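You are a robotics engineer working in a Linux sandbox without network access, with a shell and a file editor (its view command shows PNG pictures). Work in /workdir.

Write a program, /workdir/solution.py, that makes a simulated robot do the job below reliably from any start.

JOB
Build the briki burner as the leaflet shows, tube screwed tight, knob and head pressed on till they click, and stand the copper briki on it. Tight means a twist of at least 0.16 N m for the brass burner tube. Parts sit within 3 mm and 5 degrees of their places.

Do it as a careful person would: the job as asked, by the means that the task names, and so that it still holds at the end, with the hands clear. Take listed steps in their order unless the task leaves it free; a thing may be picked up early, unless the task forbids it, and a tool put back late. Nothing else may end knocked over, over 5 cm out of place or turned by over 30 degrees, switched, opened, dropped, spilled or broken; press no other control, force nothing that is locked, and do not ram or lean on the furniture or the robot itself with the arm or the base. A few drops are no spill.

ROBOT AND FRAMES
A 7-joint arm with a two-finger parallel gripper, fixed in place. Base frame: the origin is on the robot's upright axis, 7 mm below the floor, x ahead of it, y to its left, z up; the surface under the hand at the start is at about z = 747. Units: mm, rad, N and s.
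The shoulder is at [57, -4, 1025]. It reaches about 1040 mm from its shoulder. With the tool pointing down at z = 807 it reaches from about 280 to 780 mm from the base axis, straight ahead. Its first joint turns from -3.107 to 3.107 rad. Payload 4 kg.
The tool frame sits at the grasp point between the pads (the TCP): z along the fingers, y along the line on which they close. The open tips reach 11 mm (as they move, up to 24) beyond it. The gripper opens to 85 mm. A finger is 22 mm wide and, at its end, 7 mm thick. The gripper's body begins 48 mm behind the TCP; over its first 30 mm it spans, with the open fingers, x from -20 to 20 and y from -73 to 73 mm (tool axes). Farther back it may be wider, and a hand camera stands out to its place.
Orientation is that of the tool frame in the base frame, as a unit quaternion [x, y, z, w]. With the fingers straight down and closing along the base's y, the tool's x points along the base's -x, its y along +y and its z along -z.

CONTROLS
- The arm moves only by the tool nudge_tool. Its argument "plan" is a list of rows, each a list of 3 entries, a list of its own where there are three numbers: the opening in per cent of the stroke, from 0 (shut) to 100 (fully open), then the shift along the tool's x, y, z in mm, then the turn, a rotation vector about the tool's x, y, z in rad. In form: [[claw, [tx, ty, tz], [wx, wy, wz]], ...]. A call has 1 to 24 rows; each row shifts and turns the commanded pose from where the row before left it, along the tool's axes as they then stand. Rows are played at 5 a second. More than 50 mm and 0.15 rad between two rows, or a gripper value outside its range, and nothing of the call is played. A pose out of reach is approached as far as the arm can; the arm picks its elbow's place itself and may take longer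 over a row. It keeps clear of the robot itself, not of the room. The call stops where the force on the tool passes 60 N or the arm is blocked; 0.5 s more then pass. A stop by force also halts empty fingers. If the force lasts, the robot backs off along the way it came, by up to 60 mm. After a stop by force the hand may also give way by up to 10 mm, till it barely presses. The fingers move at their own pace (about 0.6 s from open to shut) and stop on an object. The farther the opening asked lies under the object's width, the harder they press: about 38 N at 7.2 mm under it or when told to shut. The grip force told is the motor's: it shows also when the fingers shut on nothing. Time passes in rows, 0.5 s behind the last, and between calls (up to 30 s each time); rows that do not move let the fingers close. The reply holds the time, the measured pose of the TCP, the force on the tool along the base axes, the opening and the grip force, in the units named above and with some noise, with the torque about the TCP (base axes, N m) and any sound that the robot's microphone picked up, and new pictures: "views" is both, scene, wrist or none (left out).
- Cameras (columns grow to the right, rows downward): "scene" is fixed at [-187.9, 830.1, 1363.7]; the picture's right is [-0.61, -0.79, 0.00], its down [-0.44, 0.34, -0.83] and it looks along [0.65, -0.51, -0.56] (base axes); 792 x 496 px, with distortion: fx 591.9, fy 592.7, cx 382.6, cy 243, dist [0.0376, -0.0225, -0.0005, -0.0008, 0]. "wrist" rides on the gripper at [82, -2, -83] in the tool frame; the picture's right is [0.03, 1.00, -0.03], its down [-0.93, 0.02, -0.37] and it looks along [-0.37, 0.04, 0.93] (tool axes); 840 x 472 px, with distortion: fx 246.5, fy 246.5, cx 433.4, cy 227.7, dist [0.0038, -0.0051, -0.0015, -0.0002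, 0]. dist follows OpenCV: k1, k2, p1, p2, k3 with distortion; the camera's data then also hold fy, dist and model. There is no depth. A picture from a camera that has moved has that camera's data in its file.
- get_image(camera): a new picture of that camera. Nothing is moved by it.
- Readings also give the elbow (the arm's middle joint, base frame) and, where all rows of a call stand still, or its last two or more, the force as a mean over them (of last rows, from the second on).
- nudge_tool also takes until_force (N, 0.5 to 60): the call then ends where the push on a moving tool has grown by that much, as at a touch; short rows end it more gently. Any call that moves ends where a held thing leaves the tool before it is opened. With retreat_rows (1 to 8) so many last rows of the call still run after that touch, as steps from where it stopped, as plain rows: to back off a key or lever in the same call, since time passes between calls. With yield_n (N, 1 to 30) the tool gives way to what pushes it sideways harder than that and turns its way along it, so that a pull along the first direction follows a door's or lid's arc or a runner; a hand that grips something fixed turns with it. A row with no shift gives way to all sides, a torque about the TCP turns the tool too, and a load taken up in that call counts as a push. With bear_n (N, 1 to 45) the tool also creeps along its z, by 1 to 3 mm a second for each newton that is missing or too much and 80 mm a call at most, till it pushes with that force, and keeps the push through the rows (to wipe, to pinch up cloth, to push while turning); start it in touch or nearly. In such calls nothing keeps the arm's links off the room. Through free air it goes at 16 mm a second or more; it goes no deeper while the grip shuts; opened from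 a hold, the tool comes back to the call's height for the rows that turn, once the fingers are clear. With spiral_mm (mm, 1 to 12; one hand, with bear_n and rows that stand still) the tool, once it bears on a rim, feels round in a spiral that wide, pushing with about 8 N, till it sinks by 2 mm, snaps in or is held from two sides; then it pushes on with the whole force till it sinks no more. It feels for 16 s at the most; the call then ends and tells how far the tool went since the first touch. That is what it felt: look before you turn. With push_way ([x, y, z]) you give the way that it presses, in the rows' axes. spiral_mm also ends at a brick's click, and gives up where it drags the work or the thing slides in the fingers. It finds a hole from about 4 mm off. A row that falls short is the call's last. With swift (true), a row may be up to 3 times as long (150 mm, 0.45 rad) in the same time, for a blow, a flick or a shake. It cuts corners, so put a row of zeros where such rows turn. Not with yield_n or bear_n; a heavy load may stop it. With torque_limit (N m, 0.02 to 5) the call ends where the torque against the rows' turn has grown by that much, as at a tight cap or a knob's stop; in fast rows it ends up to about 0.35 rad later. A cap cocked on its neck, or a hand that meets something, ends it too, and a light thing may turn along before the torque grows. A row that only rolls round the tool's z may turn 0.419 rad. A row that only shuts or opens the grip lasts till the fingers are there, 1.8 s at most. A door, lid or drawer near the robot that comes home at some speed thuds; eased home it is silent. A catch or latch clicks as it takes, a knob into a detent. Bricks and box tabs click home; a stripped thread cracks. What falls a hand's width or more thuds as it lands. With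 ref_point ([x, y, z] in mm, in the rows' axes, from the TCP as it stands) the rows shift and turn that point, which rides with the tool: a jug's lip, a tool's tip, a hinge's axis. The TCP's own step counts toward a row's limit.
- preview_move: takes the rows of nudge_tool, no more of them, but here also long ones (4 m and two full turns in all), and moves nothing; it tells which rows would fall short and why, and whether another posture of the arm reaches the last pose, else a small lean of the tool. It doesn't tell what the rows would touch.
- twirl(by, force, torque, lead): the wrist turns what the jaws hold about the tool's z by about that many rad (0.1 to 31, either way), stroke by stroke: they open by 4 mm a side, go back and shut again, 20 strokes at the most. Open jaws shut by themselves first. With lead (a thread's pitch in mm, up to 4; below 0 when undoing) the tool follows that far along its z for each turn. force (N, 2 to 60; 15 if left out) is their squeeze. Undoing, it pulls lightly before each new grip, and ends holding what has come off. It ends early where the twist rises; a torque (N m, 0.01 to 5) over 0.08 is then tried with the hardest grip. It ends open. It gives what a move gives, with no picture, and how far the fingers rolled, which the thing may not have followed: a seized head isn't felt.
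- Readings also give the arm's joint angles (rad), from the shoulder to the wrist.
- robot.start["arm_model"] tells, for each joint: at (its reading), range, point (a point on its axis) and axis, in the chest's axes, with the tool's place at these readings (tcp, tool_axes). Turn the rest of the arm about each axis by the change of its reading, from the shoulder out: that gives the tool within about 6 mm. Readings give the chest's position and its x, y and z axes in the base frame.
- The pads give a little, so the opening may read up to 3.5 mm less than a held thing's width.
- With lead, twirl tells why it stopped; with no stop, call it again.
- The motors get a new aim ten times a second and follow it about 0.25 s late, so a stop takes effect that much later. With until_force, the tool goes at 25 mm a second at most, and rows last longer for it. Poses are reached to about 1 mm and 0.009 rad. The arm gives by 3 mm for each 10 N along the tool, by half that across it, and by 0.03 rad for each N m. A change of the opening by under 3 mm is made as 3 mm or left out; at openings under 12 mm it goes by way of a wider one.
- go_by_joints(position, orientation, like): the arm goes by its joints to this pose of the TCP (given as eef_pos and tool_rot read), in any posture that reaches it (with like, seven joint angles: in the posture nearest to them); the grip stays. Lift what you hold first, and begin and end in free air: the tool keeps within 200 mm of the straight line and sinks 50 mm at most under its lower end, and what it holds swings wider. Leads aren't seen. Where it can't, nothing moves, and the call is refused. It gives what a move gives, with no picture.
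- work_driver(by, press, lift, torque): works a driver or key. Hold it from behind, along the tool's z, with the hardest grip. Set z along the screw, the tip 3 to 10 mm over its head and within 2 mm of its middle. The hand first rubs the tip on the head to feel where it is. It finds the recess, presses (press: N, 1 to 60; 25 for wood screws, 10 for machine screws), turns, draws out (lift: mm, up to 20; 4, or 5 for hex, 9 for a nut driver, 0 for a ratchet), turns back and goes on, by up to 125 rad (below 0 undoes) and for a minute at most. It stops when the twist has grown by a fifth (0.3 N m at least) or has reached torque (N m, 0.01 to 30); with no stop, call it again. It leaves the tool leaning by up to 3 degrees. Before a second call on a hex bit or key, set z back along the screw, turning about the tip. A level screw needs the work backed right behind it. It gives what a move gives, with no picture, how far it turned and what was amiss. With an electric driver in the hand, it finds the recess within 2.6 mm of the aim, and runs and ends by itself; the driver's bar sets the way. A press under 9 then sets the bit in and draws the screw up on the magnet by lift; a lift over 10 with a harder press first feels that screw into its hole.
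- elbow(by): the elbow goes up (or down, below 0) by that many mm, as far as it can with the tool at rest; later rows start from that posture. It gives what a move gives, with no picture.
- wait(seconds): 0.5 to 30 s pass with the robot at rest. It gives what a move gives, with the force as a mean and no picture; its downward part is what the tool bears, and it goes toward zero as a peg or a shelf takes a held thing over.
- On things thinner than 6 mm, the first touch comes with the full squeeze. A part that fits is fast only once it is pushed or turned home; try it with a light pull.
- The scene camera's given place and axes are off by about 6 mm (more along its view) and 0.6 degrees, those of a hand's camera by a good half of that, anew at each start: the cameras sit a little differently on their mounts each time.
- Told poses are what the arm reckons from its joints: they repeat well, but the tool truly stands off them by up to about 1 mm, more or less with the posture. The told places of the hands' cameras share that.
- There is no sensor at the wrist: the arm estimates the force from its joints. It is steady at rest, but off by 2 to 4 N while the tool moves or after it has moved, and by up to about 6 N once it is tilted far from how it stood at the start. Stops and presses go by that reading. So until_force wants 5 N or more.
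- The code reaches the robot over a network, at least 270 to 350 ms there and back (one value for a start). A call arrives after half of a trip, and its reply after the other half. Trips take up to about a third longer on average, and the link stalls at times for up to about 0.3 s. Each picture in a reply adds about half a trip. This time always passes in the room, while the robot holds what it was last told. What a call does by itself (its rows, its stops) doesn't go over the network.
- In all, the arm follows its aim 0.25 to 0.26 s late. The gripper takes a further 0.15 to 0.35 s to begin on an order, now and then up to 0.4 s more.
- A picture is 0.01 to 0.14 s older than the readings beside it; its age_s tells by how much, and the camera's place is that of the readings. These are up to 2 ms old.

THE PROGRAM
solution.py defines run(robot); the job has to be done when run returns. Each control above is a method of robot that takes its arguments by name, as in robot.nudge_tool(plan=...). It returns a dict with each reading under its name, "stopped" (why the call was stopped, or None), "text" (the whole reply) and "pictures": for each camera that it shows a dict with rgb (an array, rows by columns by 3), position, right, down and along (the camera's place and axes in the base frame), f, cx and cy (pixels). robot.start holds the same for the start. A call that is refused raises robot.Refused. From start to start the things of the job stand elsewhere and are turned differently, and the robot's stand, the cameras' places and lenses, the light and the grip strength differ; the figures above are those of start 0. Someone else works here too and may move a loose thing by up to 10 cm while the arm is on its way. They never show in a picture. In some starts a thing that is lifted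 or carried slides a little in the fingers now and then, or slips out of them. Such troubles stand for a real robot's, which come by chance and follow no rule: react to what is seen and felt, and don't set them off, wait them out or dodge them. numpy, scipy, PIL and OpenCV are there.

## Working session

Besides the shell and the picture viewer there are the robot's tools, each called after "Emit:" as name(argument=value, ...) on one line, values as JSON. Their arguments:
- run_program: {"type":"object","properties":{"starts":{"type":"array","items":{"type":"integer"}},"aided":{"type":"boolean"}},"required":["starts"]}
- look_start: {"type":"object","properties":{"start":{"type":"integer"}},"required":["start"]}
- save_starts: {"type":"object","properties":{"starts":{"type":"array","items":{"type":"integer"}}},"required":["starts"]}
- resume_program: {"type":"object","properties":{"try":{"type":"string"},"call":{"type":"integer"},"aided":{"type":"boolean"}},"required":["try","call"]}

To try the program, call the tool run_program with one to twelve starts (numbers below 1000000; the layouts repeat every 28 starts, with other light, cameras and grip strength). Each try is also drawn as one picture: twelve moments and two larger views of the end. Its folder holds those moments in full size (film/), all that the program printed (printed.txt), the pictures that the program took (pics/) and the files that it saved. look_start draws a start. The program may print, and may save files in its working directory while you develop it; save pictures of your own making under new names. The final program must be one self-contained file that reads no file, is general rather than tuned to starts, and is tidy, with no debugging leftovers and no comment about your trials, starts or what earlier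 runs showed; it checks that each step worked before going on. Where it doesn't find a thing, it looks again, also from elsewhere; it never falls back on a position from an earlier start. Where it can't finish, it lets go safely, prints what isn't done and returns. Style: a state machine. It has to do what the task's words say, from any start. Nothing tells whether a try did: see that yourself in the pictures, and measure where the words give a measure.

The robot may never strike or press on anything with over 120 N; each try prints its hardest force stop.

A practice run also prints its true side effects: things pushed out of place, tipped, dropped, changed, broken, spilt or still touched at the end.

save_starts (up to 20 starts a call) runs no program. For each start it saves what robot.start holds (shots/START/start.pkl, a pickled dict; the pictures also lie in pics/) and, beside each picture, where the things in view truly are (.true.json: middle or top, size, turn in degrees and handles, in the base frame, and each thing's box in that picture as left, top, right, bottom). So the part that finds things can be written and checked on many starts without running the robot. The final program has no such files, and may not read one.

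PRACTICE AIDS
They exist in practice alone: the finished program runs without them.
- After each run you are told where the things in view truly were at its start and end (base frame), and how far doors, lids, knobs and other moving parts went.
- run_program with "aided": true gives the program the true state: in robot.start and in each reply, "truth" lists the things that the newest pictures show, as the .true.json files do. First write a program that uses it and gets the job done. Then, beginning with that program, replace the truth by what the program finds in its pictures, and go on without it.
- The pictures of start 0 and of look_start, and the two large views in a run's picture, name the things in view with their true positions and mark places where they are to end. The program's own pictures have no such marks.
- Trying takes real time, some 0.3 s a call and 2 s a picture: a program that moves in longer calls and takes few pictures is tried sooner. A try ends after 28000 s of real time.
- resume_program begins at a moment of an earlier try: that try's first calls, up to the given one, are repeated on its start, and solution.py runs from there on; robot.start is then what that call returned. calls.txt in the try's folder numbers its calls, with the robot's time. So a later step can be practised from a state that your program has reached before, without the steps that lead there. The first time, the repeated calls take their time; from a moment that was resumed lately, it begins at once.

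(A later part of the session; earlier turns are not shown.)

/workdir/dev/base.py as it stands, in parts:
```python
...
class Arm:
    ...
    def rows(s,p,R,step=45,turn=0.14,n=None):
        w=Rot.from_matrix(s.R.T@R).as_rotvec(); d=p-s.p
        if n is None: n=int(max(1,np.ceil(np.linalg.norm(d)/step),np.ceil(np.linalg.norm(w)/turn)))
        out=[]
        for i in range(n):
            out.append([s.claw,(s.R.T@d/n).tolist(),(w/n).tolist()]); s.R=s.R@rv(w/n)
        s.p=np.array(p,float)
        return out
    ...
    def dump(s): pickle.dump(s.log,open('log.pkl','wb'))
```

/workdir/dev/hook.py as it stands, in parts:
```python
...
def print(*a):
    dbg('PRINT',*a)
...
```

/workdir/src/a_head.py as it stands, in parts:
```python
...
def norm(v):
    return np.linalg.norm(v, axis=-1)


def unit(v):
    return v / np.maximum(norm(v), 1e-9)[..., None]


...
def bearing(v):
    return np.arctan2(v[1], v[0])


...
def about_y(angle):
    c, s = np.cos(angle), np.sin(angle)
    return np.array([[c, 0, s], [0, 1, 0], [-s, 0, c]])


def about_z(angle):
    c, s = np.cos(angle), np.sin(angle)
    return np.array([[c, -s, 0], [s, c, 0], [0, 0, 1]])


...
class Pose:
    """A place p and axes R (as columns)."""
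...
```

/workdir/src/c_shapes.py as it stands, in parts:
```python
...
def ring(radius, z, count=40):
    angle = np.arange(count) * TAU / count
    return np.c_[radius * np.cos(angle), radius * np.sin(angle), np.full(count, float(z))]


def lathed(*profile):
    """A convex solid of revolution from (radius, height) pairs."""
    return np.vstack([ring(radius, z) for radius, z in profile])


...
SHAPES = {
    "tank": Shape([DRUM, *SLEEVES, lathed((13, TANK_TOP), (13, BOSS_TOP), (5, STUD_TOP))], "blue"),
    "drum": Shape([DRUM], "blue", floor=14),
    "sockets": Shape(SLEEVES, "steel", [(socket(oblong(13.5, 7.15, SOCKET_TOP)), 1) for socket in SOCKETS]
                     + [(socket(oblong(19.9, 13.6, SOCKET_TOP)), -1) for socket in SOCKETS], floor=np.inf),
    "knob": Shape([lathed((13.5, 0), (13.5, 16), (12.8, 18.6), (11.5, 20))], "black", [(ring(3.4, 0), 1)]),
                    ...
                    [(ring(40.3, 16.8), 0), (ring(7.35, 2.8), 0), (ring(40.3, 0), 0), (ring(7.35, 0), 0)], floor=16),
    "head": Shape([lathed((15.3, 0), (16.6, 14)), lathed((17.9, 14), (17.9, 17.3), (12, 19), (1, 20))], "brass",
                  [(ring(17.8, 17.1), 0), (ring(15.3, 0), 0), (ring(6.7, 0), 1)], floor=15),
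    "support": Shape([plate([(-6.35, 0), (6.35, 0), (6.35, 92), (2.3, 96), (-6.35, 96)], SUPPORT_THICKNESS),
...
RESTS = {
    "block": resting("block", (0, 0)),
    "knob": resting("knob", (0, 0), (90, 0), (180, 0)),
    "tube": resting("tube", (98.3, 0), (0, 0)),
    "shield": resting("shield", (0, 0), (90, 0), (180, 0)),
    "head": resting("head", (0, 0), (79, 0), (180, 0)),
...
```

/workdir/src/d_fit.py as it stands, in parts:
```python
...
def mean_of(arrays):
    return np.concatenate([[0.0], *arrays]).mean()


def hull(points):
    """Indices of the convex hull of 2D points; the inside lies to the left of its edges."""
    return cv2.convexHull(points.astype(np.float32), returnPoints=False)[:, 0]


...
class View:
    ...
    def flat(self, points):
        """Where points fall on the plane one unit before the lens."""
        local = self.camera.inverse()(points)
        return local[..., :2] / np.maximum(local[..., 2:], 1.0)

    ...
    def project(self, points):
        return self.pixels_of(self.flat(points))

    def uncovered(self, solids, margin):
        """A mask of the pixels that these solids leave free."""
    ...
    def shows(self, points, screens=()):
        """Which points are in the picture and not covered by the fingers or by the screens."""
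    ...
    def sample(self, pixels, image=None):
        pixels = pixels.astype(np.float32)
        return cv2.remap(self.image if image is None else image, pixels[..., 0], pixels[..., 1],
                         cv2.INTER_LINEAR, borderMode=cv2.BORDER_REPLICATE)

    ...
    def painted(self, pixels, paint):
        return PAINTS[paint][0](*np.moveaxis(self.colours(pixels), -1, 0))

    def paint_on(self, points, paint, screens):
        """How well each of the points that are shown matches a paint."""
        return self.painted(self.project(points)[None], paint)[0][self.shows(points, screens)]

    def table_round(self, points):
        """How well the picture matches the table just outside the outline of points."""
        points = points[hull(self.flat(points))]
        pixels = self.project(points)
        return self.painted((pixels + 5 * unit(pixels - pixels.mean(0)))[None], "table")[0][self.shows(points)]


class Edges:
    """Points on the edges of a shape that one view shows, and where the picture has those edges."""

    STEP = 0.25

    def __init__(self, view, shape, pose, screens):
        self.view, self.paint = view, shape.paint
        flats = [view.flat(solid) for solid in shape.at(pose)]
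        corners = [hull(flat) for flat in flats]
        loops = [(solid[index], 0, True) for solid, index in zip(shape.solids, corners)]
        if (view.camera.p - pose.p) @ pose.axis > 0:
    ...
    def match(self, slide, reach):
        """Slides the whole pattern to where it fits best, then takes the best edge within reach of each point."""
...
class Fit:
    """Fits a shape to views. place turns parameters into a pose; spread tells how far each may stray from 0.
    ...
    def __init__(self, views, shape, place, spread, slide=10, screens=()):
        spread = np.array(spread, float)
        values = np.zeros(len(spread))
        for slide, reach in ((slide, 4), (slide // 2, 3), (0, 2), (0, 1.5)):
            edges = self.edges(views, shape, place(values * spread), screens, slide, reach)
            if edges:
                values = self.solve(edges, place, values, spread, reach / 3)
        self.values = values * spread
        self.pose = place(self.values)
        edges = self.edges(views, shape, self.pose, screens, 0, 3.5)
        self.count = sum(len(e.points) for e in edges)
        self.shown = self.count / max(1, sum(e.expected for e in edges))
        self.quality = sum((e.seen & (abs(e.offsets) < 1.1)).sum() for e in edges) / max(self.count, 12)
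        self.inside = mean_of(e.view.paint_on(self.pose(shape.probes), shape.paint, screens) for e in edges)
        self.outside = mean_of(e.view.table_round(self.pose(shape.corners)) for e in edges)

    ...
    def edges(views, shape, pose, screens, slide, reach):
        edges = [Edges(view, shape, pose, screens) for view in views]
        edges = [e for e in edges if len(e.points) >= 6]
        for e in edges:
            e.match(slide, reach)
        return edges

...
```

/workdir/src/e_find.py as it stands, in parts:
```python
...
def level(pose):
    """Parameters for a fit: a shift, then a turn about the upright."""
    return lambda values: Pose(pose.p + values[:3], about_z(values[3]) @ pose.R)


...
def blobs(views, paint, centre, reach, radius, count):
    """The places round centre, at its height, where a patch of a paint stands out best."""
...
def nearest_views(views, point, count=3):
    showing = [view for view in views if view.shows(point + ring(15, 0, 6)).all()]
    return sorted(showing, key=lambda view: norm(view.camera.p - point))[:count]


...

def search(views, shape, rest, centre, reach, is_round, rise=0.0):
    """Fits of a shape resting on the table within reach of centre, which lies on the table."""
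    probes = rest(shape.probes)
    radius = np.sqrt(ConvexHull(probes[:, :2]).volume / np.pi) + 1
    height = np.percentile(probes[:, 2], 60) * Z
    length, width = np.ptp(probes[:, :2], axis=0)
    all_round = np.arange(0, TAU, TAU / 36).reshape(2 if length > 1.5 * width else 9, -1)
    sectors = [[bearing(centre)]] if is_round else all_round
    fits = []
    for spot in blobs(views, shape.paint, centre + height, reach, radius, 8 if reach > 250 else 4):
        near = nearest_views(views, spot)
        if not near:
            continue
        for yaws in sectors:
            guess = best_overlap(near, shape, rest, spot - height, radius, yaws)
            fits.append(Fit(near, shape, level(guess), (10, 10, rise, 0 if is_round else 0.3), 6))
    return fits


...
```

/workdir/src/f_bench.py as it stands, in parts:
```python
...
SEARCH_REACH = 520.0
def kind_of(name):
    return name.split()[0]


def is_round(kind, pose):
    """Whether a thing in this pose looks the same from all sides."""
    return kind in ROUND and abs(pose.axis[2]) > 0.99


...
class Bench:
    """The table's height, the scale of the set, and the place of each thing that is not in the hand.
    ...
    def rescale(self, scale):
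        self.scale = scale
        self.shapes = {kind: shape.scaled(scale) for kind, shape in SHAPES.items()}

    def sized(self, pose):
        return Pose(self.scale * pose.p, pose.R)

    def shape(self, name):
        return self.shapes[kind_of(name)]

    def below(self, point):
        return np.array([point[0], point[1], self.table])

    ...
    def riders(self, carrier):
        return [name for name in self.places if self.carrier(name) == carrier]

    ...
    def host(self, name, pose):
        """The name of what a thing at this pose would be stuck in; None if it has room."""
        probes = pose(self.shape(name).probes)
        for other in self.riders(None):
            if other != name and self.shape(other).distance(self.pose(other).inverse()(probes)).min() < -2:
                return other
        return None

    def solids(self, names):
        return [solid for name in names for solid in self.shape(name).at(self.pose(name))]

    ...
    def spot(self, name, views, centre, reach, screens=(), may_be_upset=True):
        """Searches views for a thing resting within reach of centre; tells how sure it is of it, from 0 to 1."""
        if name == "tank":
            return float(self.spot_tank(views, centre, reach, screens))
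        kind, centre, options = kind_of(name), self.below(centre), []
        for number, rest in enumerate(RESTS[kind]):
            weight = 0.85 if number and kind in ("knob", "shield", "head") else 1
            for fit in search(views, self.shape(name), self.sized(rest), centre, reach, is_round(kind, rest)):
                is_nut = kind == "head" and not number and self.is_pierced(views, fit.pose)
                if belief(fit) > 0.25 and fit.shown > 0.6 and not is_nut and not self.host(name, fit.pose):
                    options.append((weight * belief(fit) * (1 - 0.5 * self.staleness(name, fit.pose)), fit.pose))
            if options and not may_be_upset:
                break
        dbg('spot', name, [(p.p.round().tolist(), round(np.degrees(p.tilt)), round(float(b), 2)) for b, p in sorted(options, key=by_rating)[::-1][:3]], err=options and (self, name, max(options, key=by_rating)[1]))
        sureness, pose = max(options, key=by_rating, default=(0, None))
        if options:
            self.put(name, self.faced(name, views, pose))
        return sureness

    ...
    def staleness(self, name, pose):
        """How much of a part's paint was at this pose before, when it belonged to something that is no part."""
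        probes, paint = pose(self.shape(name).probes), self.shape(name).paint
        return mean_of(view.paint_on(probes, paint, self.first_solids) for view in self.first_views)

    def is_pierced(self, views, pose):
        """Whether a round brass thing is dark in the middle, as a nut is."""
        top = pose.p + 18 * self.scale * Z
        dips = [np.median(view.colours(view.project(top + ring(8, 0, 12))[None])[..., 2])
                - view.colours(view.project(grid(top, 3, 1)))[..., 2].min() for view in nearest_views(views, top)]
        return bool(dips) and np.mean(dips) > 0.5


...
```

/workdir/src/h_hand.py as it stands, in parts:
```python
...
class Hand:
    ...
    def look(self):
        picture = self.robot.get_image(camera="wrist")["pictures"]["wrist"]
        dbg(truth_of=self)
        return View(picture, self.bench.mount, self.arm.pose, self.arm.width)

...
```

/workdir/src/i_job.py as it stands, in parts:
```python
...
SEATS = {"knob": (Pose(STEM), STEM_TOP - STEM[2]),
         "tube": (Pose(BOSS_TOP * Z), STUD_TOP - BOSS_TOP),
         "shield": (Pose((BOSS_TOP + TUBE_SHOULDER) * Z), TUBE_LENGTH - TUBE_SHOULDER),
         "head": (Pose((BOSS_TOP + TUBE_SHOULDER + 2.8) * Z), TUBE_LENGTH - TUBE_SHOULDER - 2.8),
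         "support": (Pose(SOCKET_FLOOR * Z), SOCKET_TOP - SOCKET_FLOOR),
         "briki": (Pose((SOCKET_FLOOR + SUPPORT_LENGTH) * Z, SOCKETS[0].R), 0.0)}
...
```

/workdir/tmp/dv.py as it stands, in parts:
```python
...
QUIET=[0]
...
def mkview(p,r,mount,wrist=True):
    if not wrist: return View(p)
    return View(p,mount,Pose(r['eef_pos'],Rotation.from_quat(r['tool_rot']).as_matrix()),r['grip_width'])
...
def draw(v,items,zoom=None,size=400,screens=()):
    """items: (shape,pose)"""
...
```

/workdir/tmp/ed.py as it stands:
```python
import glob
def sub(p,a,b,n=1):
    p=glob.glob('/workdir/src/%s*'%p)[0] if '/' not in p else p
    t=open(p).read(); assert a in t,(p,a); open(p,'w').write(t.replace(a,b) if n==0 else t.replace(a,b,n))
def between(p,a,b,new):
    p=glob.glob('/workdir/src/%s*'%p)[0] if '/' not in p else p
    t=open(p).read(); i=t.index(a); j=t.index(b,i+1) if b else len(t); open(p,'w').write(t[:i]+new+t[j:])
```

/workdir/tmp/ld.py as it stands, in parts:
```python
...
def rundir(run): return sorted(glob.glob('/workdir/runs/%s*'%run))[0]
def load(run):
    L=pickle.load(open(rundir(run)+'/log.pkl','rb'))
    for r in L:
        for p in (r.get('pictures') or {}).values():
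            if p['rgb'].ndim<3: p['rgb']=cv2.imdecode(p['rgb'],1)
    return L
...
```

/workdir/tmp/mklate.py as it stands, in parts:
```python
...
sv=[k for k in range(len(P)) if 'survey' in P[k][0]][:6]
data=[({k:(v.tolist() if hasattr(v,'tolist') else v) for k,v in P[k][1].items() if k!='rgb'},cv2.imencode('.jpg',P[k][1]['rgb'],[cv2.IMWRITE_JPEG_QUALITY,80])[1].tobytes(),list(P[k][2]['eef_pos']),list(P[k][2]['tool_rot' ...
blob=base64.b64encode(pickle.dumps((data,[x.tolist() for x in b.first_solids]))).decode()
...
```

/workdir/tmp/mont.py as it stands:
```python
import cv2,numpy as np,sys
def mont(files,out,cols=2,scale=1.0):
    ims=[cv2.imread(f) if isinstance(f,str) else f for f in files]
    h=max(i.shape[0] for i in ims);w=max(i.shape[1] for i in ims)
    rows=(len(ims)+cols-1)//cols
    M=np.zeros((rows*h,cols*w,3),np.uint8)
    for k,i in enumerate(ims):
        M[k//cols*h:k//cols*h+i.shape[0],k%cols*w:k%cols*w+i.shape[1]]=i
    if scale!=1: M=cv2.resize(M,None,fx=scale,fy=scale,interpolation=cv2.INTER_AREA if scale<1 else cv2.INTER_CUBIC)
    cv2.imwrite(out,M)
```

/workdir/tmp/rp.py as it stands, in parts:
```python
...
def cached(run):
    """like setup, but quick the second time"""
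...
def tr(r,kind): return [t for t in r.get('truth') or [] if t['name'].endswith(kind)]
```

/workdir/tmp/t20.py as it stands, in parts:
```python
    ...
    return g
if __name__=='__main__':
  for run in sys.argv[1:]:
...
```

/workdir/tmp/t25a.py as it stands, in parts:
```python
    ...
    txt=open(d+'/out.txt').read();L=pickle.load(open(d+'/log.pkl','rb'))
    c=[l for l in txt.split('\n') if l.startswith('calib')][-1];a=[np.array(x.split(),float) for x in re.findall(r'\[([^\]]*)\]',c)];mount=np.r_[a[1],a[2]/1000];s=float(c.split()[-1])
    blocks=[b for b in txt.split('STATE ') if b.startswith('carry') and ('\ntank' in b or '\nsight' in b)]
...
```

```bash
cd /workdir/tmp && python3 - <<'E'
from ed import *
sub('c_',"lathed((15.3, 0), (16.6, 14))","lathed((16.9, 0), (16.9, 14))")
sub('c_',"(ring(15.3, 0), 0)","(ring(16.9, 0), 0)")
E
cat > t66.py <<'E'
from rp import *
job,L,P,V=cached('045_start143');b=job.bench
b.places['knob']=('tank',b.sized(SEATS['knob'][0]))
for k in range(36,len(P)): print(k,P[k][0],[ (t['centre'],t['yaw']) for t in tr(P[k][2],'tube')])
views=[V(k) for k in range(44,50)]
rest=b.sized(RESTS['tube'][0]);shape=b.shape('tube')
probes = rest(shape.probes)
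radius = np.sqrt(ConvexHull(probes[:, :2]).volume / np.pi) + 1
height = np.percentile(probes[:, 2], 60) * Z
print(blobs(views,'brass',b.centre+height,SEARCH_REACH,radius,30).round())
t=tr(P[44][2],'tube')[0];print(t)
pose=Pose([495,251,b.table],about_z(np.radians(-78)))@rest
for y in range(-100,-60,5):
    pose=Pose([495,251,b.table],about_z(np.radians(y)))@rest
    near=nearest_views(views,pose(30*Z))
    f=Fit(near,shape,level(pose),(10,10,0,.3),6);print(y,f.pose.p,np.degrees(bearing(f.pose.axis)),f.quality,f.inside,f.outside,f.shown,b.host('tube',f.pose))
    sc=b.solids([n for n in b.places if n!='tube'])
    f=Fit(near,shape,level(pose),(10,10,0,.3),6,sc);print('   ',f.pose.p,np.degrees(bearing(f.pose.axis)),f.quality,f.inside,f.outside,f.shown)
cv2.imwrite('a.png',np.hstack([draw(v,[(shape,f.pose)],zoom=4) for v in near]))
E
python3 t66.py
```

```text
36 look<sight<approach [([420.0, 396.0, 760.0], -135.0)]
37 look<look_at<looks_round [([438.0, 478.0, 760.0], -169.0)]
38 look<sight<approach [([438.0, 478.0, 760.0], -169.0)]
39 look<sight<approach [([438.0, 478.0, 760.0], -169.0)]
40 look<look_at<looks_round [([501.0, 223.0, 760.0], -173.0)]
41 look<look_at<looks_round [([501.0, 223.0, 760.0], -173.0)]
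42 look<look_at<looks_round [([501.0, 223.0, 760.0], -173.0)]
43 look<look_at<looks_round [([501.0, 223.0, 760.0], -173.0)]
44 look<survey<survey [([501.0, 223.0, 760.0], -173.0)]
45 look<survey<survey [([501.0, 223.0, 760.0], -173.0)]
46 look<survey<survey [([501.0, 223.0, 760.0], -173.0)]
47 look<survey<survey [([501.0, 223.0, 760.0], -173.0)]
48 look<survey<survey [([501.0, 223.0, 760.0], -173.0)]
49 look<survey<survey [([501.0, 223.0, 760.0], -173.0)]
50 look<survey<survey [([501.0, 223.0, 760.0], -173.0)]
51 look<survey<survey [([501.0, 223.0, 760.0], -173.0)]
52 look<survey<survey [([501.0, 223.0, 760.0], -173.0)]
53 look<survey<survey [([501.0, 223.0, 760.0], -173.0)]
54 look<survey<survey [([501.0, 223.0, 760.0], -173.0)]
55 look<survey<survey [([501.0, 223.0, 760.0], -173.0)]
56 look<survey<survey [([501.0, 223.0, 760.0], -173.0)]
57 look<survey<survey [([501.0, 223.0, 760.0], -173.0)]
58 look<survey<survey [([501.0, 223.0, 760.0], -173.0)]
59 look<survey<survey [([501.0, 223.0, 760.0], -173.0)]
60 look<survey<survey [([501.0, 223.0, 760.0], -173.0)]
61 look<survey<survey [([501.0, 223.0, 760.0], -173.0)]
[[532. 527. 764.]
 [500. 244. 764.]
 [115. 562. 764.]
 [603. 697. 764.]
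 [630.  88. 764.]
 [661. 191. 764.]
 [715. 173. 764.]
 [679.  74. 764.]
 [536. 164. 764.]
 [612. 768. 764.]
 [491. 132. 764.]
 [733. 706. 764.]
 [639. 804. 764.]
 [541.  -6. 764.]
 [514.  25. 764.]
 [706. 128. 764.]
 [576. -42. 764.]
 [406. 137. 764.]]
{'name': 'brass burner tube', 'centre': [501.0, 223.0, 760.0], 'size': [29.0, 29.0, 58.0], 'yaw': -173.0, 'tilt': 98, 'foot_top_z': [736.0, 784.0]}
-100 [494.89 251.27 763.68] -75.34402679836822 0.6213592233009708 0.9650580533619585 0.3871724115877316 1.0 None
    [495.32 251.04 763.68] -75.86331144133133 0.6219512195121951 0.9923076923076923 0.38322265800730937 0.7961165048543689
-95 [494.79 251.2  763.68] -75.14445744434147 0.6116504854368932 0.965141026161868 0.38556687549270435 1.0 None
    [495.16 251.09 763.68] -75.69137892851717 0.6746987951807228 0.9923076923076923 0.38479999601840975 0.8058252427184466
-90 [494.86 251.21 763.68] -75.42654205768771 0.5922330097087378 0.9646045149657233 0.38596484013672533 1.0 None
    [495.24 251.13 763.68] -75.73832632812478 0.6746987951807228 0.9923076923076923 0.38469866056894436 0.8058252427184466
-85 [494.87 251.19 763.68] -75.47068651035055 0.6116504854368932 0.9643693522646509 0.3858242801037328 1.0 None
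    [495.18 251.06 763.68] -75.62940479025434 0.6867469879518072 0.9923076923076923 0.3837341528000503 0.8058252427184466
-80 [494.93 251.24 763.68] -75.40160171262661 0.6213592233009708 0.9650529500996244 0.38675467957710397 1.0 None
    [495.15 251.02 763.68] -75.52703353786187 0.6867469879518072 0.9923076923076923 0.38324555603723076 0.8058252427184466
-75 [494.88 251.25 763.68] -75.12222150785679 0.6116504854368932 0.9655957126925732 0.38809121050711337 1.0 None
    [495.24 251.06 763.68] -75.58908534191342 0.6626506024096386 0.9923076923076923 0.38311899384676384 0.8058252427184466
-70 [494.85 251.22 763.68] -75.15329701202732 0.6116504854368932 0.9653099065710758 0.3863595912168766 1.0 None
    [495.08 251.02 763.68] -75.38593052693557 0.6829268292682927 0.9923076923076923 0.38296459625507223 0.7961165048543689
-65 [494.74 251.24 763.68] -75.05181754194416 0.5922330097087378 0.9654738633797086 0.38742499233319844 1.0 None
    [495.07 250.99 763.68] -75.4709472308702 0.6951219512195121 0.9923076923076923 0.3831329647837014 0.7961165048543689
```

View /workdir/tmp/a.png

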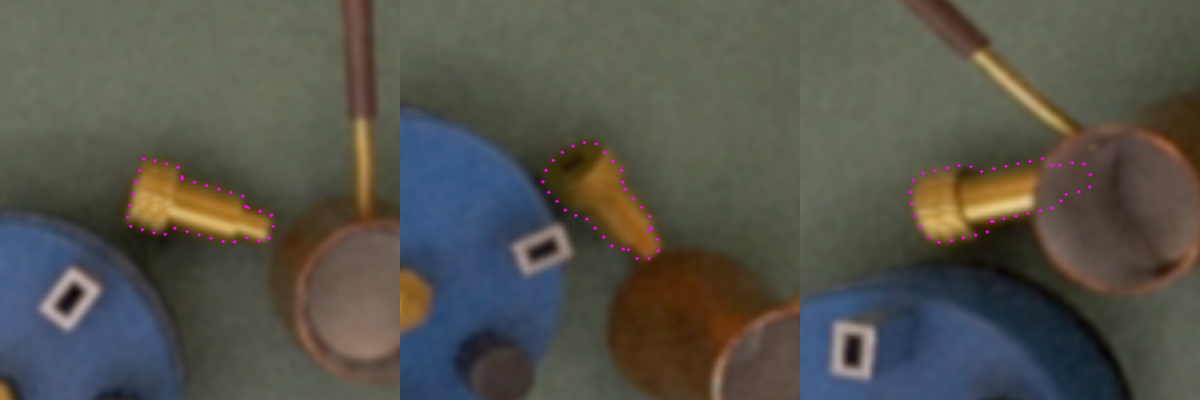

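```bash
cd /workdir/tmp && nproc && free -g | head -2 && cat ld.py && ls cal_* | wc -l && for d in ../runs/0{26,30,34,38,43,44,45}_*; do n=$(grep -c "slipped out" $d/out.txt); [ $n -gt 0 ] && echo -n "$(basename $d):$n:$(grep 'slipped out' $d/out.txt | awk '{print $2}' | tr -d ':' | uniq | tr '\n' ',') "; done
```

```text
2
               total        used        free      shared  buff/cache   available
Mem:               3           0           3           0           0           3
import pickle,cv2,numpy as np,glob
from mont import mont
np.set_printoptions(suppress=True,precision=2,linewidth=200)
def rundir(run): return sorted(glob.glob('/workdir/runs/%s*'%run))[0]
def load(run):
    L=pickle.load(open(rundir(run)+'/log.pkl','rb'))
    for r in L:
        for p in (r.get('pictures') or {}).values():
            if p['rgb'].ndim<3: p['rgb']=cv2.imdecode(p['rgb'],1)
    return L
def pics(L,cam='wrist'): return [(r['tag'],r['pictures'][cam],r) for r in L if cam in (r.get('pictures') or {})]
def allpics(L): return [(r['tag'],list(r['pictures'].values())[-1],r) for r in L if r.get('pictures')]
def bgr(p): return np.ascontiguousarray(p['rgb'][:,:,::-1])
3
026_start64:3:support, 026_start72:3:tube,head, 030_start78:1:head, 030_start81:2:head, 030_start82:2:tube, 030_start83:1:support, 034_start85:4:tube, 034_start87:3:tube,support, 034_start90:1:briki, 034_start93:2:briki, 034_start95:1:tube, 038_start100:1:tube, 043_start128:1:head, 043_start64:1:tube, 044_start128:1:support, 045_start133:1:head, 045_start135:2:tube,head, 045_start139:1:support, 045_start141:1:briki, 045_start143:4:tube, 
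```

```bash
cd /workdir/tmp && grep calib ../runs/045_start143/out.txt ../runs/026_start64/out.txt && mkdir -p cases && cat > mkcases.py <<'E'
from rp import *
import sys,re
QUIET[0]=1
def nums(s): return np.array([float(x) for x in s.split()])
for run in sys.argv[1:]:
    txt=open(rundir(run)+'/out.txt').read()
    line=[l for l in txt.split('\n') if l.startswith('calib')]
    if not line: continue
    g=re.findall(r'\[([^\]]*)\]',line[-1]);mount=np.r_[nums(g[1]),nums(g[2])/1000];table=nums(g[3])[2];s=float(line[-1].split()[-1])
    L=pickle.load(open(rundir(run)+'/log.pkl','rb'))
    # part at each robot time
    part={};cur='knob'
    for l in txt.split('\n'):
        if l.startswith('STATE'): cur=l.split()[2];st=l.split()[1]
        m=re.match(r'  #(\d+)',l)
        if m: part[int(m[1])]=(cur,st)
    n=0;P=[]
    for r in L[1:]:
        if r['name']!='get_image': n+=1
        elif 'wrist' in r['pictures']: P.append((r['tag'],r,*part.get(n,('knob','survey'))))
    groups=[list(g) for k,g in itertools.groupby(P,lambda p:(p[0],p[2],p[3]))]
    def places(grp):
        T={}
        for p in grp:
            for t in p[1].get('truth') or []:
                l=T.setdefault(t['name'].split()[-1],[])
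                if all(norm(np.subtract(t['centre'],o['centre']))>5 for o in l): l.append(t)
        pl={}
        for k in ('tank','block','knob','tube','shield','head','briki','support'):
            for i,t in enumerate(T.get(k,[])[:3]):
                y=np.radians(t['yaw']);R=about_z(y-(np.pi/2 if k=='tank' else 0))@about_y(np.radians(98.3) if k=='tube' and t['tilt']>45 else 0)
                if t['tilt']>10 and k!='tube': continue
                c=SHAPES[k].corners*s;c=(c.max(0)+c.min(0))/2
                pl[k+(' %d'%(i+1) if k=='support' else '')]=(np.array(t['centre'])-R@c,R)
        return T,pl
    slim=lambda grp:[{k:p[1][k] for k in ('pictures','eef_pos','tool_rot','grip_width')} for p in grp]
    cases=[];first=None
    for grp in groups:
        tag,_,kind,st=grp[0]
        if 'survey' in tag:
            for j in range(0,min(len(grp),12),6):
                T,pl=places(grp[j:j+6])
                if first is None: first=(slim(grp[j:j+6]),pl,T)
                else: cases.append(dict(kind=kind,mode='survey',views=slim(grp[j:j+6]),pl=pl,T=T))
        elif 'looks_round' in tag and st=='find':
            T,pl=places(grp[:4]);cases.append(dict(kind=kind,mode='round',views=slim(grp[:4]),pl=pl,T=T))
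    pickle.dump(dict(mount=mount,table=table,s=s,first=first,cases=cases[:7]),open('cases/%s.pkl'%run,'wb'))
    print(run,[(c['kind'],c['mode'],len(c['views'])) for c in cases[:7]])
E
python3 mkcases.py 026_start64 026_start72 030_start78 030_start81 030_start82 030_start83 034_start85 034_start87 034_start90 034_start93 034_start95 038_start100 043_start128 045_start133 045_start135 045_start139 045_start141 045_start143; du -sh cases
```

```text
../runs/045_start143/out.txt:calib 5 [0.99 1.   1.   1.   0.99] [ 1.25 -0.84  2.69] [-7.53  7.81 -8.61] [397.27 257.04 747.75] 0.9625443766769793
../runs/045_start143/out.txt:calib 5 [0.99 1.   1.   1.   0.99] [ 0.86 -0.8   3.16] [-6.89  8.56 -6.92] [397.36 257.12 747.26] 0.9631094100384379
../runs/026_start64/out.txt:calib 5 [1. 1. 1. 1. 1.] [ 0.49  3.26 -0.54] [-1.65 -0.07 -2.1 ] [423.62 516.07 734.82] 0.9118363786331423
../runs/026_start64/out.txt:calib 5 [1. 1. 1. 1. 1.] [0.58 2.42 0.2 ] [-3.56 -0.74  0.6 ] [423.64 516.12 733.76] 0.9124916284389771
026_start64 [('support', 'round', 2), ('support', 'survey', 6), ('support', 'round', 1)]
026_start72 [('tube', 'round', 1), ('tube', 'round', 1), ('head', 'round', 1), ('head', 'round', 4), ('head', 'survey', 6)]
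030_start78 [('knob', 'round', 2), ('head', 'round', 4), ('head', 'survey', 6), ('head', 'survey', 6)]
030_start81 [('head', 'round', 4), ('head', 'survey', 6), ('head', 'round', 3), ('head', 'survey', 6)]
030_start82 [('tube', 'round', 1), ('tube', 'round', 1)]
030_start83 [('shield', 'round', 1), ('support', 'round', 1)]
034_start85 [('tube', 'round', 4), ('tube', 'round', 2), ('tube', 'survey', 6), ('tube', 'round', 2), ('tube', 'round', 2), ('tube', 'round', 2), ('tube', 'round', 2)]
034_start87 [('tube', 'round', 1), ('tube', 'round', 1), ('support', 'round', 4), ('support', 'round', 3), ('support', 'round', 1)]
034_start90 [('support', 'round', 1), ('support', 'round', 4), ('briki', 'round', 2)]
034_start93 [('briki', 'round', 4), ('briki', 'round', 4), ('briki', 'survey', 6), ('briki', 'round', 2), ('briki', 'round', 3)]
034_start95 [('tube', 'round', 1)]
038_start100 [('tube', 'round', 1), ('tube', 'round', 2)]
043_start128 [('tube', 'round', 2), ('head', 'round', 4), ('head', 'survey', 6), ('head', 'round', 4), ('head', 'round', 4), ('head', 'survey', 6), ('head', 'round', 4)]
045_start133 [('head', 'round', 3), ('head', 'round', 4), ('head', 'survey', 6), ('head', 'round', 4), ('head', 'survey', 6), ('head', 'round', 4), ('head', 'round', 4)]
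045_start135 [('tube', 'round', 2), ('tube', 'round', 1), ('head', 'round', 1), ('support', 'round', 3)]
045_start139 [('support', 'round', 3)]
045_start141 [('briki', 'round', 4), ('briki', 'survey', 6), ('briki', 'round', 4), ('briki', 'survey', 6), ('briki', 'round', 2)]
045_start143 [('tube', 'round', 1), ('tube', 'round', 2), ('tube', 'survey', 6), ('tube', 'round', 1), ('tube', 'round', 4), ('tube', 'survey', 6), ('tube', 'survey', 6)]
181M	cases
```

```bash
cd /workdir/tmp && cat > reg.py <<'E'
from rp import *
import sys
QUIET[0]=1
def load_cases(run):
    D=pickle.load(open('cases/%s.pkl'%run,'rb'))
    def views(rs):
        out=[]
        for r in rs:
            p=dict(r['pictures']['wrist']);p['rgb']=cv2.imdecode(p['rgb'],1);out.append(mkview(p,r,D['mount']))
        return out
    b=Bench();b.centre[2]=D['table'];b.rescale(D['s'])
    def setp(pl): b.places={n:(None,Pose(p,R)) for n,(p,R) in pl.items()}
    setp(D['first'][1]);fv=views(D['first'][0]);fs=b.solids(b.places)
    for k in ('knob','tube','shield','head','briki','block'):
        setp(D['first'][1]);b.first_views=[];yield b,k,'first',fv,b.centre,SEARCH_REACH,D['first'][2].get(k,[])
    b.first_views,b.first_solids=fv,fs
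    for c in D['cases']:
        k=c['kind'];T=[t for t in c['T'].get(k,[]) if (k!='support' or t['tilt']>20) and abs(t['centre'][2]-b.table)<70]
        if not T and c['mode']=='round': continue
        vs=views(c['views'])
        for v in ([vs[:1],vs] if c['mode']=='round' and len(vs)>1 else [vs]):
            setp(c['pl'])
            yield b,k,c['mode']+str(len(v)),v,(b.centre if c['mode']=='survey' else b.below(np.array(T[0]['centre'])+[30,-30,0])),(SEARCH_REACH if c['mode']=='survey' else 200),T
def is_true(b,k,pose,T):
    c=b.shape(k).corners;c=pose((c.max(0)+c.min(0))/2)
    return any(norm(c-t['centre'])<(8 if k=='briki' else 4.5) and abs(np.degrees(pose.tilt)-t['tilt'])<20 for t in T)
if __name__=='__main__':
  for run in sys.argv[1:]:
    out=[]
    for b,k,mode,views,centre,reach,T in load_cases(run):
        shape=b.shape(k);rows=[];sc=b.solids([n for n in b.places if n!=k])
        for number,rest in enumerate(RESTS[k][:1 if mode=='first' else 9]):
            for f in search(views,shape,b.sized(rest),centre,reach,is_round(k,rest)):
                if f.quality*f.inside<.2 or f.shown<=.6 or b.host(k,f.pose) or (k=='head' and not number and b.is_pierced(views,f.pose)): continue
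                near=nearest_views(views,f.pose(shape.probes.mean(0)))
                def meas(screens):
                    E=Fit.edges(near,shape,f.pose,screens,0,3.5);n=sum(len(e.points) for e in E)
                    return (sum((e.seen&(abs(e.offsets)<1.1)).sum() for e in E)/max(n,12),mean_of(e.view.paint_on(f.pose(shape.probes),shape.paint,screens) for e in E),
                        mean_of(e.view.painted((e.pixels+5*e.normals)[None],'table')[0][e.outline[:,0]>0] for e in E),n/max(1,sum(e.expected for e in E)))
                rows.append((is_true(b,k,f.pose,T),number,f.quality,f.inside,f.outside,meas(())[2],*meas(sc),b.staleness(k,f.pose),*f.pose.p[:2]))
        out.append((run,k,mode,len(T),np.array(rows).reshape(-1,13)))
    pickle.dump(out,open('cases/%s.res'%run,'wb'))
E
R=$(ls cases/*.pkl | xargs -n1 basename | sed 's/.pkl//'); export OMP_NUM_THREADS=1 OPENBLAS_NUM_THREADS=1; time (echo $R | xargs -n1 -P2 python3 reg.py)
```

```text
real	6m11.845s
user	10m51.320s
sys	0m1.158s
```

```bash
cd /workdir/tmp && cat > rega.py <<'E'
import pickle,glob,numpy as np
R=[r for f in sorted(glob.glob('cases/*.res')) for r in pickle.load(open(f,'rb'))]
V={'A':lambda a:a[:,2]*a[:,3]*a[:,4],'B':lambda a:a[:,2]*a[:,3]*a[:,5],'C':lambda a:a[:,6]*a[:,7]*a[:,8]*(a[:,9]>.6)}
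def tf(a,f):
    t=a[:,0]>0;v=f(a);far=np.ones(len(a),bool) if not t.any() else np.linalg.norm(a[:,11:]-a[t][0,11:],axis=1)>70
    return v[t].max(initial=0),v[~t&~far].max(initial=0),(v*(1-.5*a[:,10]))[~t&far].max(initial=0)
for k in ('knob','tube','shield','head','briki','block'):
    print(k,end=' ')
    for n,f in V.items():
        x=np.array([tf(a,f) for run,kk,m,nt,a in R if kk==k and m=='first']);print(' | %s true %.2f..%.2f near %.2f far %.2f margin %.2f'%(n,x[:,0].min(),np.median(x[:,0]),x[:,1].max(),x[:,2].max(),(x[:,0]-x[:,1:].max(1)).min()),end='')
    print()
for run,k,m,nt,a in R:
    if m!='first' and (min(tf(a,V['A'])[0],tf(a,V['B'])[0])<.6 or max(tf(a,V['B'])[1:])>.45): print(run[9:],k,m,nt,' | '.join('%.2f %.2f %.2f'%tf(a,f) for f in V.values()))
E
python3 rega.py
```

```text
knob  | A true 0.69..0.92 near 0.00 far 0.15 margin 0.54 | B true 0.68..0.91 near 0.00 far 0.14 margin 0.54 | C true 0.68..0.91 near 0.00 far 0.14 margin 0.54
tube  | A true 0.55..0.78 near 0.30 far 0.23 margin 0.37 | B true 0.50..0.74 near 0.29 far 0.23 margin 0.34 | C true 0.50..0.74 near 0.29 far 0.23 margin 0.34
shield  | A true 0.64..0.85 near 0.00 far 0.13 margin 0.58 | B true 0.43..0.85 near 0.00 far 0.07 margin 0.43 | C true 0.43..0.85 near 0.00 far 0.06 margin 0.43
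head  | A true 0.70..0.88 near 0.00 far 0.19 margin 0.70 | B true 0.71..0.86 near 0.00 far 0.08 margin 0.71 | C true 0.71..0.86 near 0.00 far 0.08 margin 0.71
briki  | A true 0.00..0.68 near 0.57 far 0.44 margin -0.44 | B true 0.00..0.69 near 0.56 far 0.44 margin -0.44 | C true 0.00..0.69 near 0.57 far 0.51 margin -0.51
block  | A true 0.00..0.63 near 0.00 far 0.15 margin -0.12 | B true 0.00..0.55 near 0.00 far 0.05 margin -0.05 | C true 0.00..0.82 near 0.00 far 0.05 margin -0.05
64 support round1 1 0.00 0.00 0.34 | 0.00 0.00 0.40 | 0.00 0.00 0.40
64 support round2 1 0.80 0.32 0.43 | 0.88 0.37 0.53 | 0.88 0.37 0.53
64 support round1 2 0.43 0.27 0.28 | 0.55 0.33 0.34 | 0.55 0.33 0.34
72 tube round1 1 0.44 0.06 0.00 | 0.35 0.09 0.00 | 0.35 0.09 0.00
72 head round1 1 0.86 0.55 0.00 | 0.86 0.54 0.00 | 0.86 0.54 0.00
72 head round1 1 0.82 0.61 0.00 | 0.80 0.59 0.00 | 0.80 0.59 0.00
72 head round4 1 0.84 0.63 0.00 | 0.83 0.63 0.00 | 0.83 0.63 0.00
72 head survey6 1 0.94 0.65 0.17 | 0.93 0.64 0.17 | 0.93 0.64 0.17
78 knob round1 1 0.70 0.50 0.36 | 0.70 0.51 0.30 | 0.70 0.51 0.00
78 knob round2 1 0.69 0.53 0.00 | 0.69 0.52 0.00 | 0.69 0.52 0.00
78 head survey6 0 0.00 0.00 0.00 | 0.00 0.00 0.00 | 0.00 0.00 0.00
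78 head survey6 0 0.00 0.00 0.17 | 0.00 0.00 0.18 | 0.00 0.00 0.18
81 head round1 1 0.00 0.00 0.00 | 0.00 0.00 0.00 | 0.00 0.00 0.00
81 head round4 1 0.77 0.49 0.00 | 0.75 0.47 0.00 | 0.75 0.47 0.00
81 head survey6 1 0.64 0.58 0.00 | 0.63 0.56 0.00 | 0.63 0.56 0.00
81 head round1 1 0.43 0.25 0.00 | 0.42 0.24 0.00 | 0.42 0.24 0.00
81 head round3 1 0.46 0.34 0.00 | 0.46 0.34 0.00 | 0.46 0.34 0.00
81 head survey6 1 0.91 0.65 0.00 | 0.89 0.64 0.00 | 0.89 0.64 0.00
83 shield round1 1 0.94 0.81 0.00 | 0.94 0.82 0.00 | 0.94 0.82 0.00
83 support round1 1 0.00 0.00 0.29 | 0.00 0.00 0.34 | 0.00 0.00 0.34
85 tube round1 1 0.58 0.29 0.00 | 0.50 0.32 0.00 | 0.50 0.32 0.00
85 tube round4 1 0.48 0.29 0.00 | 0.45 0.30 0.00 | 0.45 0.30 0.00
87 support round1 1 0.00 0.00 0.22 | 0.00 0.00 0.14 | 0.00 0.00 0.10
87 support round4 1 0.00 0.00 0.02 | 0.00 0.00 0.11 | 0.00 0.00 0.11
87 support round1 1 0.00 0.00 0.55 | 0.00 0.00 0.74 | 0.00 0.00 0.74
87 support round3 1 0.76 0.47 0.28 | 0.83 0.54 0.42 | 0.84 0.54 0.44
87 support round1 1 0.69 0.61 0.43 | 0.89 0.89 0.87 | 0.89 0.89 0.87
90 support round1 1 0.33 0.04 0.19 | 0.00 0.21 0.22 | 0.00 0.26 0.27
93 briki round1 1 0.35 0.33 0.00 | 0.14 0.11 0.00 | 0.14 0.11 0.00
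93 briki round4 1 0.35 0.22 0.00 | 0.16 0.10 0.00 | 0.16 0.10 0.00
93 briki round1 1 0.21 0.21 0.00 | 0.21 0.21 0.00 | 0.26 0.21 0.00
93 briki round4 1 0.26 0.22 0.00 | 0.23 0.21 0.00 | 0.29 0.21 0.00
93 briki survey6 1 0.25 0.27 0.06 | 0.41 0.33 0.03 | 0.48 0.39 0.03
93 briki round1 1 0.60 0.38 0.00 | 0.59 0.36 0.00 | 0.59 0.36 0.00
93 briki round2 1 0.60 0.42 0.00 | 0.59 0.37 0.00 | 0.59 0.37 0.00
93 briki round1 1 0.00 0.00 0.54 | 0.00 0.00 0.39 | 0.00 0.00 0.69
93 briki round3 1 0.00 0.00 0.48 | 0.00 0.00 0.40 | 0.00 0.00 0.67
128 tube round2 1 0.60 0.21 0.00 | 0.58 0.19 0.00 | 0.58 0.19 0.00
128 head round1 1 0.55 0.60 0.00 | 0.46 0.60 0.00 | 0.74 0.72 0.00
128 head round4 1 0.37 0.23 0.00 | 0.34 0.19 0.00 | 0.59 0.25 0.00
128 head survey6 1 0.39 0.15 0.28 | 0.38 0.15 0.28 | 0.62 0.31 0.28
128 head round1 1 0.00 0.00 0.00 | 0.00 0.00 0.00 | 0.00 0.00 0.00
128 head round4 1 0.52 0.54 0.00 | 0.43 0.50 0.00 | 0.72 0.70 0.00
128 head round1 1 0.00 0.00 0.00 | 0.00 0.00 0.00 | 0.00 0.00 0.00
128 head round4 1 0.48 0.52 0.00 | 0.39 0.44 0.00 | 0.65 0.63 0.00
128 head survey6 1 0.36 0.19 0.24 | 0.36 0.19 0.23 | 0.68 0.28 0.23
128 head round1 1 0.00 0.00 0.00 | 0.00 0.00 0.00 | 0.00 0.00 0.00
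128 head round4 1 0.00 0.00 0.00 | 0.00 0.00 0.00 | 0.00 0.00 0.00
133 head round1 1 0.83 0.33 0.00 | 0.94 0.46 0.00 | 0.94 0.46 0.00
135 tube round1 1 0.54 0.21 0.00 | 0.62 0.23 0.00 | 0.62 0.23 0.00
141 briki round1 1 0.65 0.47 0.00 | 0.63 0.46 0.00 | 0.63 0.46 0.00
141 briki round4 1 0.59 0.40 0.00 | 0.57 0.36 0.00 | 0.57 0.36 0.00
141 briki round1 1 0.62 0.46 0.25 | 0.60 0.45 0.21 | 0.60 0.45 0.21
141 briki round4 1 0.54 0.38 0.00 | 0.52 0.35 0.00 | 0.52 0.35 0.00
141 briki survey6 1 0.57 0.34 0.05 | 0.54 0.31 0.06 | 0.60 0.32 0.06
141 briki round2 1 0.58 0.38 0.00 | 0.56 0.34 0.00 | 0.56 0.34 0.00
143 tube round2 1 0.63 0.21 0.00 | 0.57 0.20 0.00 | 0.57 0.20 0.00
143 tube survey6 1 0.49 0.27 0.17 | 0.49 0.28 0.17 | 0.49 0.28 0.17
143 tube round1 1 0.47 0.19 0.00 | 0.71 0.28 0.00 | 0.79 0.36 0.00
143 tube round4 1 0.39 0.16 0.00 | 0.54 0.21 0.00 | 0.57 0.25 0.00
143 tube survey6 1 0.22 0.17 0.11 | 0.32 0.17 0.09 | 0.43 0.19 0.09
143 tube survey6 1 0.21 0.16 0.11 | 0.30 0.12 0.07 | 0.40 0.15 0.07
```

```bash
cd /workdir/tmp && python3 - <<'E'
from ed import *
between('d_',"    def table_round(self, points):","\n\nclass Edges",'''    def table_round(self, points, screens):
        """How well the picture matches the table just outside the outline of points, but for the screens."""
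        points = points[hull(self.flat(points))]
        pixels = self.project(points)
        beyond = (pixels + 5 * unit(pixels - pixels.mean(0)))[None]
        return self.painted(beyond, "table")[self.shows(points) & (self.sample(beyond, self.uncovered(screens, 3)) > 0)]
''')
sub('d_',"e.view.table_round(self.pose(shape.corners))","e.view.table_round(self.pose(shape.corners), screens)")
sub('e_',"def search(views, shape, rest, centre, reach, is_round, rise=0.0):","def search(views, shape, rest, centre, reach, is_round, rise=0.0, screens=()):")
sub('e_',"(10, 10, rise, 0 if is_round else 0.3), 6))","(10, 10, rise, 0 if is_round else 0.3), 6, screens))")
sub('f_',"""        kind, centre, options = kind_of(name), self.below(centre), []
""","""        kind, shape, centre, options = kind_of(name), self.shape(name), self.below(centre), []
        screens = [*screens, *self.solids(other for other in self.places if other != name)]
""")
sub('f_',"search(views, self.shape(name), self.sized(rest), centre, reach, is_round(kind, rest)):","search(views, shape, self.sized(rest), centre, reach, is_round(kind, rest), screens=screens):")
E
cat > reg2.py <<'E'
from reg import *
for run in sys.argv[1:]:
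    s=run[9:]+': '
    for b,k,mode,views,centre,reach,T in load_cases(run):
        v=b.spot(k,views,centre,reach,may_be_upset=mode!='first')
        s+='%s%s %.2f%s '%(k[:2],'' if mode=='first' else '/'+mode[0]+mode[-1],v,'' if not v or is_true(b,k,b.pose(k),T) else '!' if T else '?')
    print(s,flush=True)
E
R=$(ls cases/*.pkl | xargs -n1 basename | sed 's/.pkl//'); export OMP_NUM_THREADS=1 OPENBLAS_NUM_THREADS=1; time (echo $R | xargs -n1 -P2 timeout 500 python3 reg2.py)
```

```text
64: kn 0.89 tu 0.88 sh 0.67 he 0.88 br 0.81 bl 0.87 su/r1 0.34! su/r2 0.80 su/s6 0.77 su/r1 0.43 
72: kn 0.94 tu 0.83 sh 0.94 he 0.89 br 0.68 bl 0.91 tu/r1 0.45 tu/r1 0.96 he/r1 0.86 he/r1 0.82 he/r4 0.84 he/s6 0.94 
78: kn 0.79 tu 0.55 sh 0.94 he 0.74 br 0.47 bl 0.66 kn/r1 0.70 kn/r2 0.69 he/s6 0.00 he/s6 0.00 
82: kn 0.84 tu 0.65 sh 0.83 he 0.93 br 0.50 bl 0.85 tu/r1 0.86 tu/r1 0.85 
81: kn 0.96 tu 0.73 sh 0.78 he 0.89 br 0.68 bl 0.89 he/r1 0.00 he/r4 0.66 he/s6 0.58! he/r1 0.36 he/r3 0.39 he/s6 0.91 
83: kn 0.69 tu 0.81 sh 0.93 he 0.88 br 0.83 bl 0.89 sh/r1 0.94 su/r1 0.29! 
85: kn 0.92 tu 0.77 sh 0.80 he 0.89 br 0.54 bl 0.80 tu/r1 0.58 tu/r4 0.48 tu/r1 0.73 tu/r2 0.79 tu/s6 0.63 tu/r1 0.70 tu/r2 0.69 tu/r1 0.70 tu/r2 0.65 tu/r1 0.69 tu/r2 0.73 tu/r1 0.69 tu/r2 0.73 
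87: kn 0.92 tu 0.59 sh 0.73 he 0.92 br 0.58 bl 0.62 tu/r1 0.75 tu/r1 0.76 su/r1 0.00 su/r4 0.00 su/r1 0.63! su/r3 0.82 su/r1 0.68 
90: kn 0.90 tu 0.83 sh 0.90 he 0.92 br 0.76 bl 0.89 su/r1 0.33 br/r1 0.70 br/r2 0.62 
95: kn 0.94 tu 0.76 sh 0.88 he 0.86 br 0.51 bl 0.92 tu/r1 0.71 
100: kn 0.95 tu 0.86 sh 0.95 he 0.74 br 0.75 bl 0.93 tu/r1 0.74 tu/r1 0.68 tu/r2 0.74 
128: kn 0.95 tu 0.71 sh 0.93 he 0.86 br 0.69 bl 0.88 tu/r1 0.69 tu/r2 0.60 he/r1 0.80! he/r4 0.50 he/s6 0.58 he/r1 0.00 he/r4 0.72! he/r1 0.00 he/r4 0.73! he/s6 0.58 he/r1 0.00 he/r4 0.00 
93: kn 0.96 tu 0.91 sh 0.81 he 0.95 br 0.49 bl 0.89 br/r1 0.35 br/r4 0.35 br/r1 0.35 br/r4 0.36 br/s6 0.32 br/r1 0.60 br/r2 0.60 br/r1 0.68 br/r3 0.67 
133: kn 0.93 tu 0.75 sh 0.68 he 0.87 br 0.74 bl 0.00 he/r1 0.71 he/r3 0.78 he/r1 0.81 he/r4 0.79 he/s6 0.83 he/r1 0.81 he/r4 0.83 he/s6 0.83 he/r1 0.81 he/r4 0.84 he/r1 0.81 he/r4 0.84 
139: kn 0.75 tu 0.79 sh 0.87 he 0.87 br 0.76 bl 0.86 
135: kn 0.89 tu 0.84 sh 0.75 he 0.84 br 0.32 bl 0.72 tu/r1 0.54 tu/r2 0.64 tu/r1 0.78 he/r1 0.74 
143: kn 0.92 tu 0.70 sh 0.82 he 0.94 br 0.79 bl 0.82 tu/r1 0.76 tu/r1 0.67 tu/r2 0.63 tu/s6 0.49 tu/r1 0.75 tu/r1 0.69 tu/r4 0.65 tu/s6 0.54 tu/s6 0.45 
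141: kn 0.94 tu 0.82 sh 0.90 he 0.95 br 0.67 bl 0.59 br/r1 0.65 br/r4 0.59 br/s6 0.70 br/r1 0.62 br/r4 0.54 br/s6 0.57 br/r1 0.64 br/r2 0.58 
real	6m26.332s
user	10m58.353s
sys	0m1.536s
```

```bash
cd /workdir/tmp && python3 - <<'E'
from ed import *
sub('f_',"screens = [*screens, *self.solids(other for other in self.places if other != name)]","screens = [*screens, *self.solids(self.places.keys() - {name, *self.riders(name)})]")
E
cat > reg3.py <<'E'
from reg import *
ims=[]
for run,kind in [('030_start81','head'),('043_start128','head'),('045_start135','briki')]:
    for b,k,mode,views,centre,reach,T in load_cases(run):
        if k!=kind: continue
        v=b.spot(k,views,centre,reach,may_be_upset=mode!='first')
        if not v: print(run,mode,'none');continue
        pose=b.pose(k);c=b.shape(k).corners;c=pose((c.max(0)+c.min(0))/2)
        print(run,mode,'%.2f'%v,c-T[0]['centre'],round(np.degrees(pose.tilt)),round(np.degrees(bearing(pose.axis))),T[0]['tilt'],T[0]['yaw'])
        if (mode!='first' or k=='briki') and len(views)>1: ims+=[draw(x,[(b.shape(k),pose)],size=220) for x in (nearest_views(views,c)*3)[:3]]
ims+=[ims[0]*0]*(-len(ims)%6)
cv2.imwrite('a.png',np.vstack([np.hstack(ims[i:i+6]) for i in range(0,len(ims),6)]))
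E
python3 reg3.py
```

```text
030_start81 first 0.89 [-0.38  0.38  0.23] 0 0 0 -38.0
030_start81 round1 none
030_start81 round4 0.66 [-0.01  1.84  1.19] 79 158 79 64.0
030_start81 survey6 0.58 [ 2.07 -0.38 -6.77] 0 0 79 64.0
030_start81 round1 0.36 [-0.7   1.1   1.19] 79 137 83 43.0
030_start81 round3 0.39 [-0.67  1.16  1.19] 79 136 83 43.0
030_start81 survey6 0.91 [-0.92  0.12  0.23] 0 0 0 -4.0
043_start128 first 0.86 [-0.07  0.62 -0.54] 0 0 0 120.0
043_start128 round1 0.80 [ 3.18  0.04 -6.54] 0 0 79 -65.0
043_start128 round4 0.50 [-0.56 -0.68  1.45] 79 0 79 -65.0
043_start128 survey6 0.58 [ 0.53 -0.65  1.45] 79 2 79 -65.0
043_start128 round1 none
043_start128 round4 0.72 [ 9.87 -1.71 -6.54] 0 0 79 -65.0
043_start128 round1 none
043_start128 round4 0.73 [ 8.89 -1.35 -6.54] 0 0 79 -65.0
043_start128 survey6 0.58 [ 0.81 -0.44  1.45] 79 5 79 -65.0
043_start128 round1 none
043_start128 round4 none
045_start135 first 0.32 [ 0.65  0.7  -0.67] 0 0 0 54.0
```

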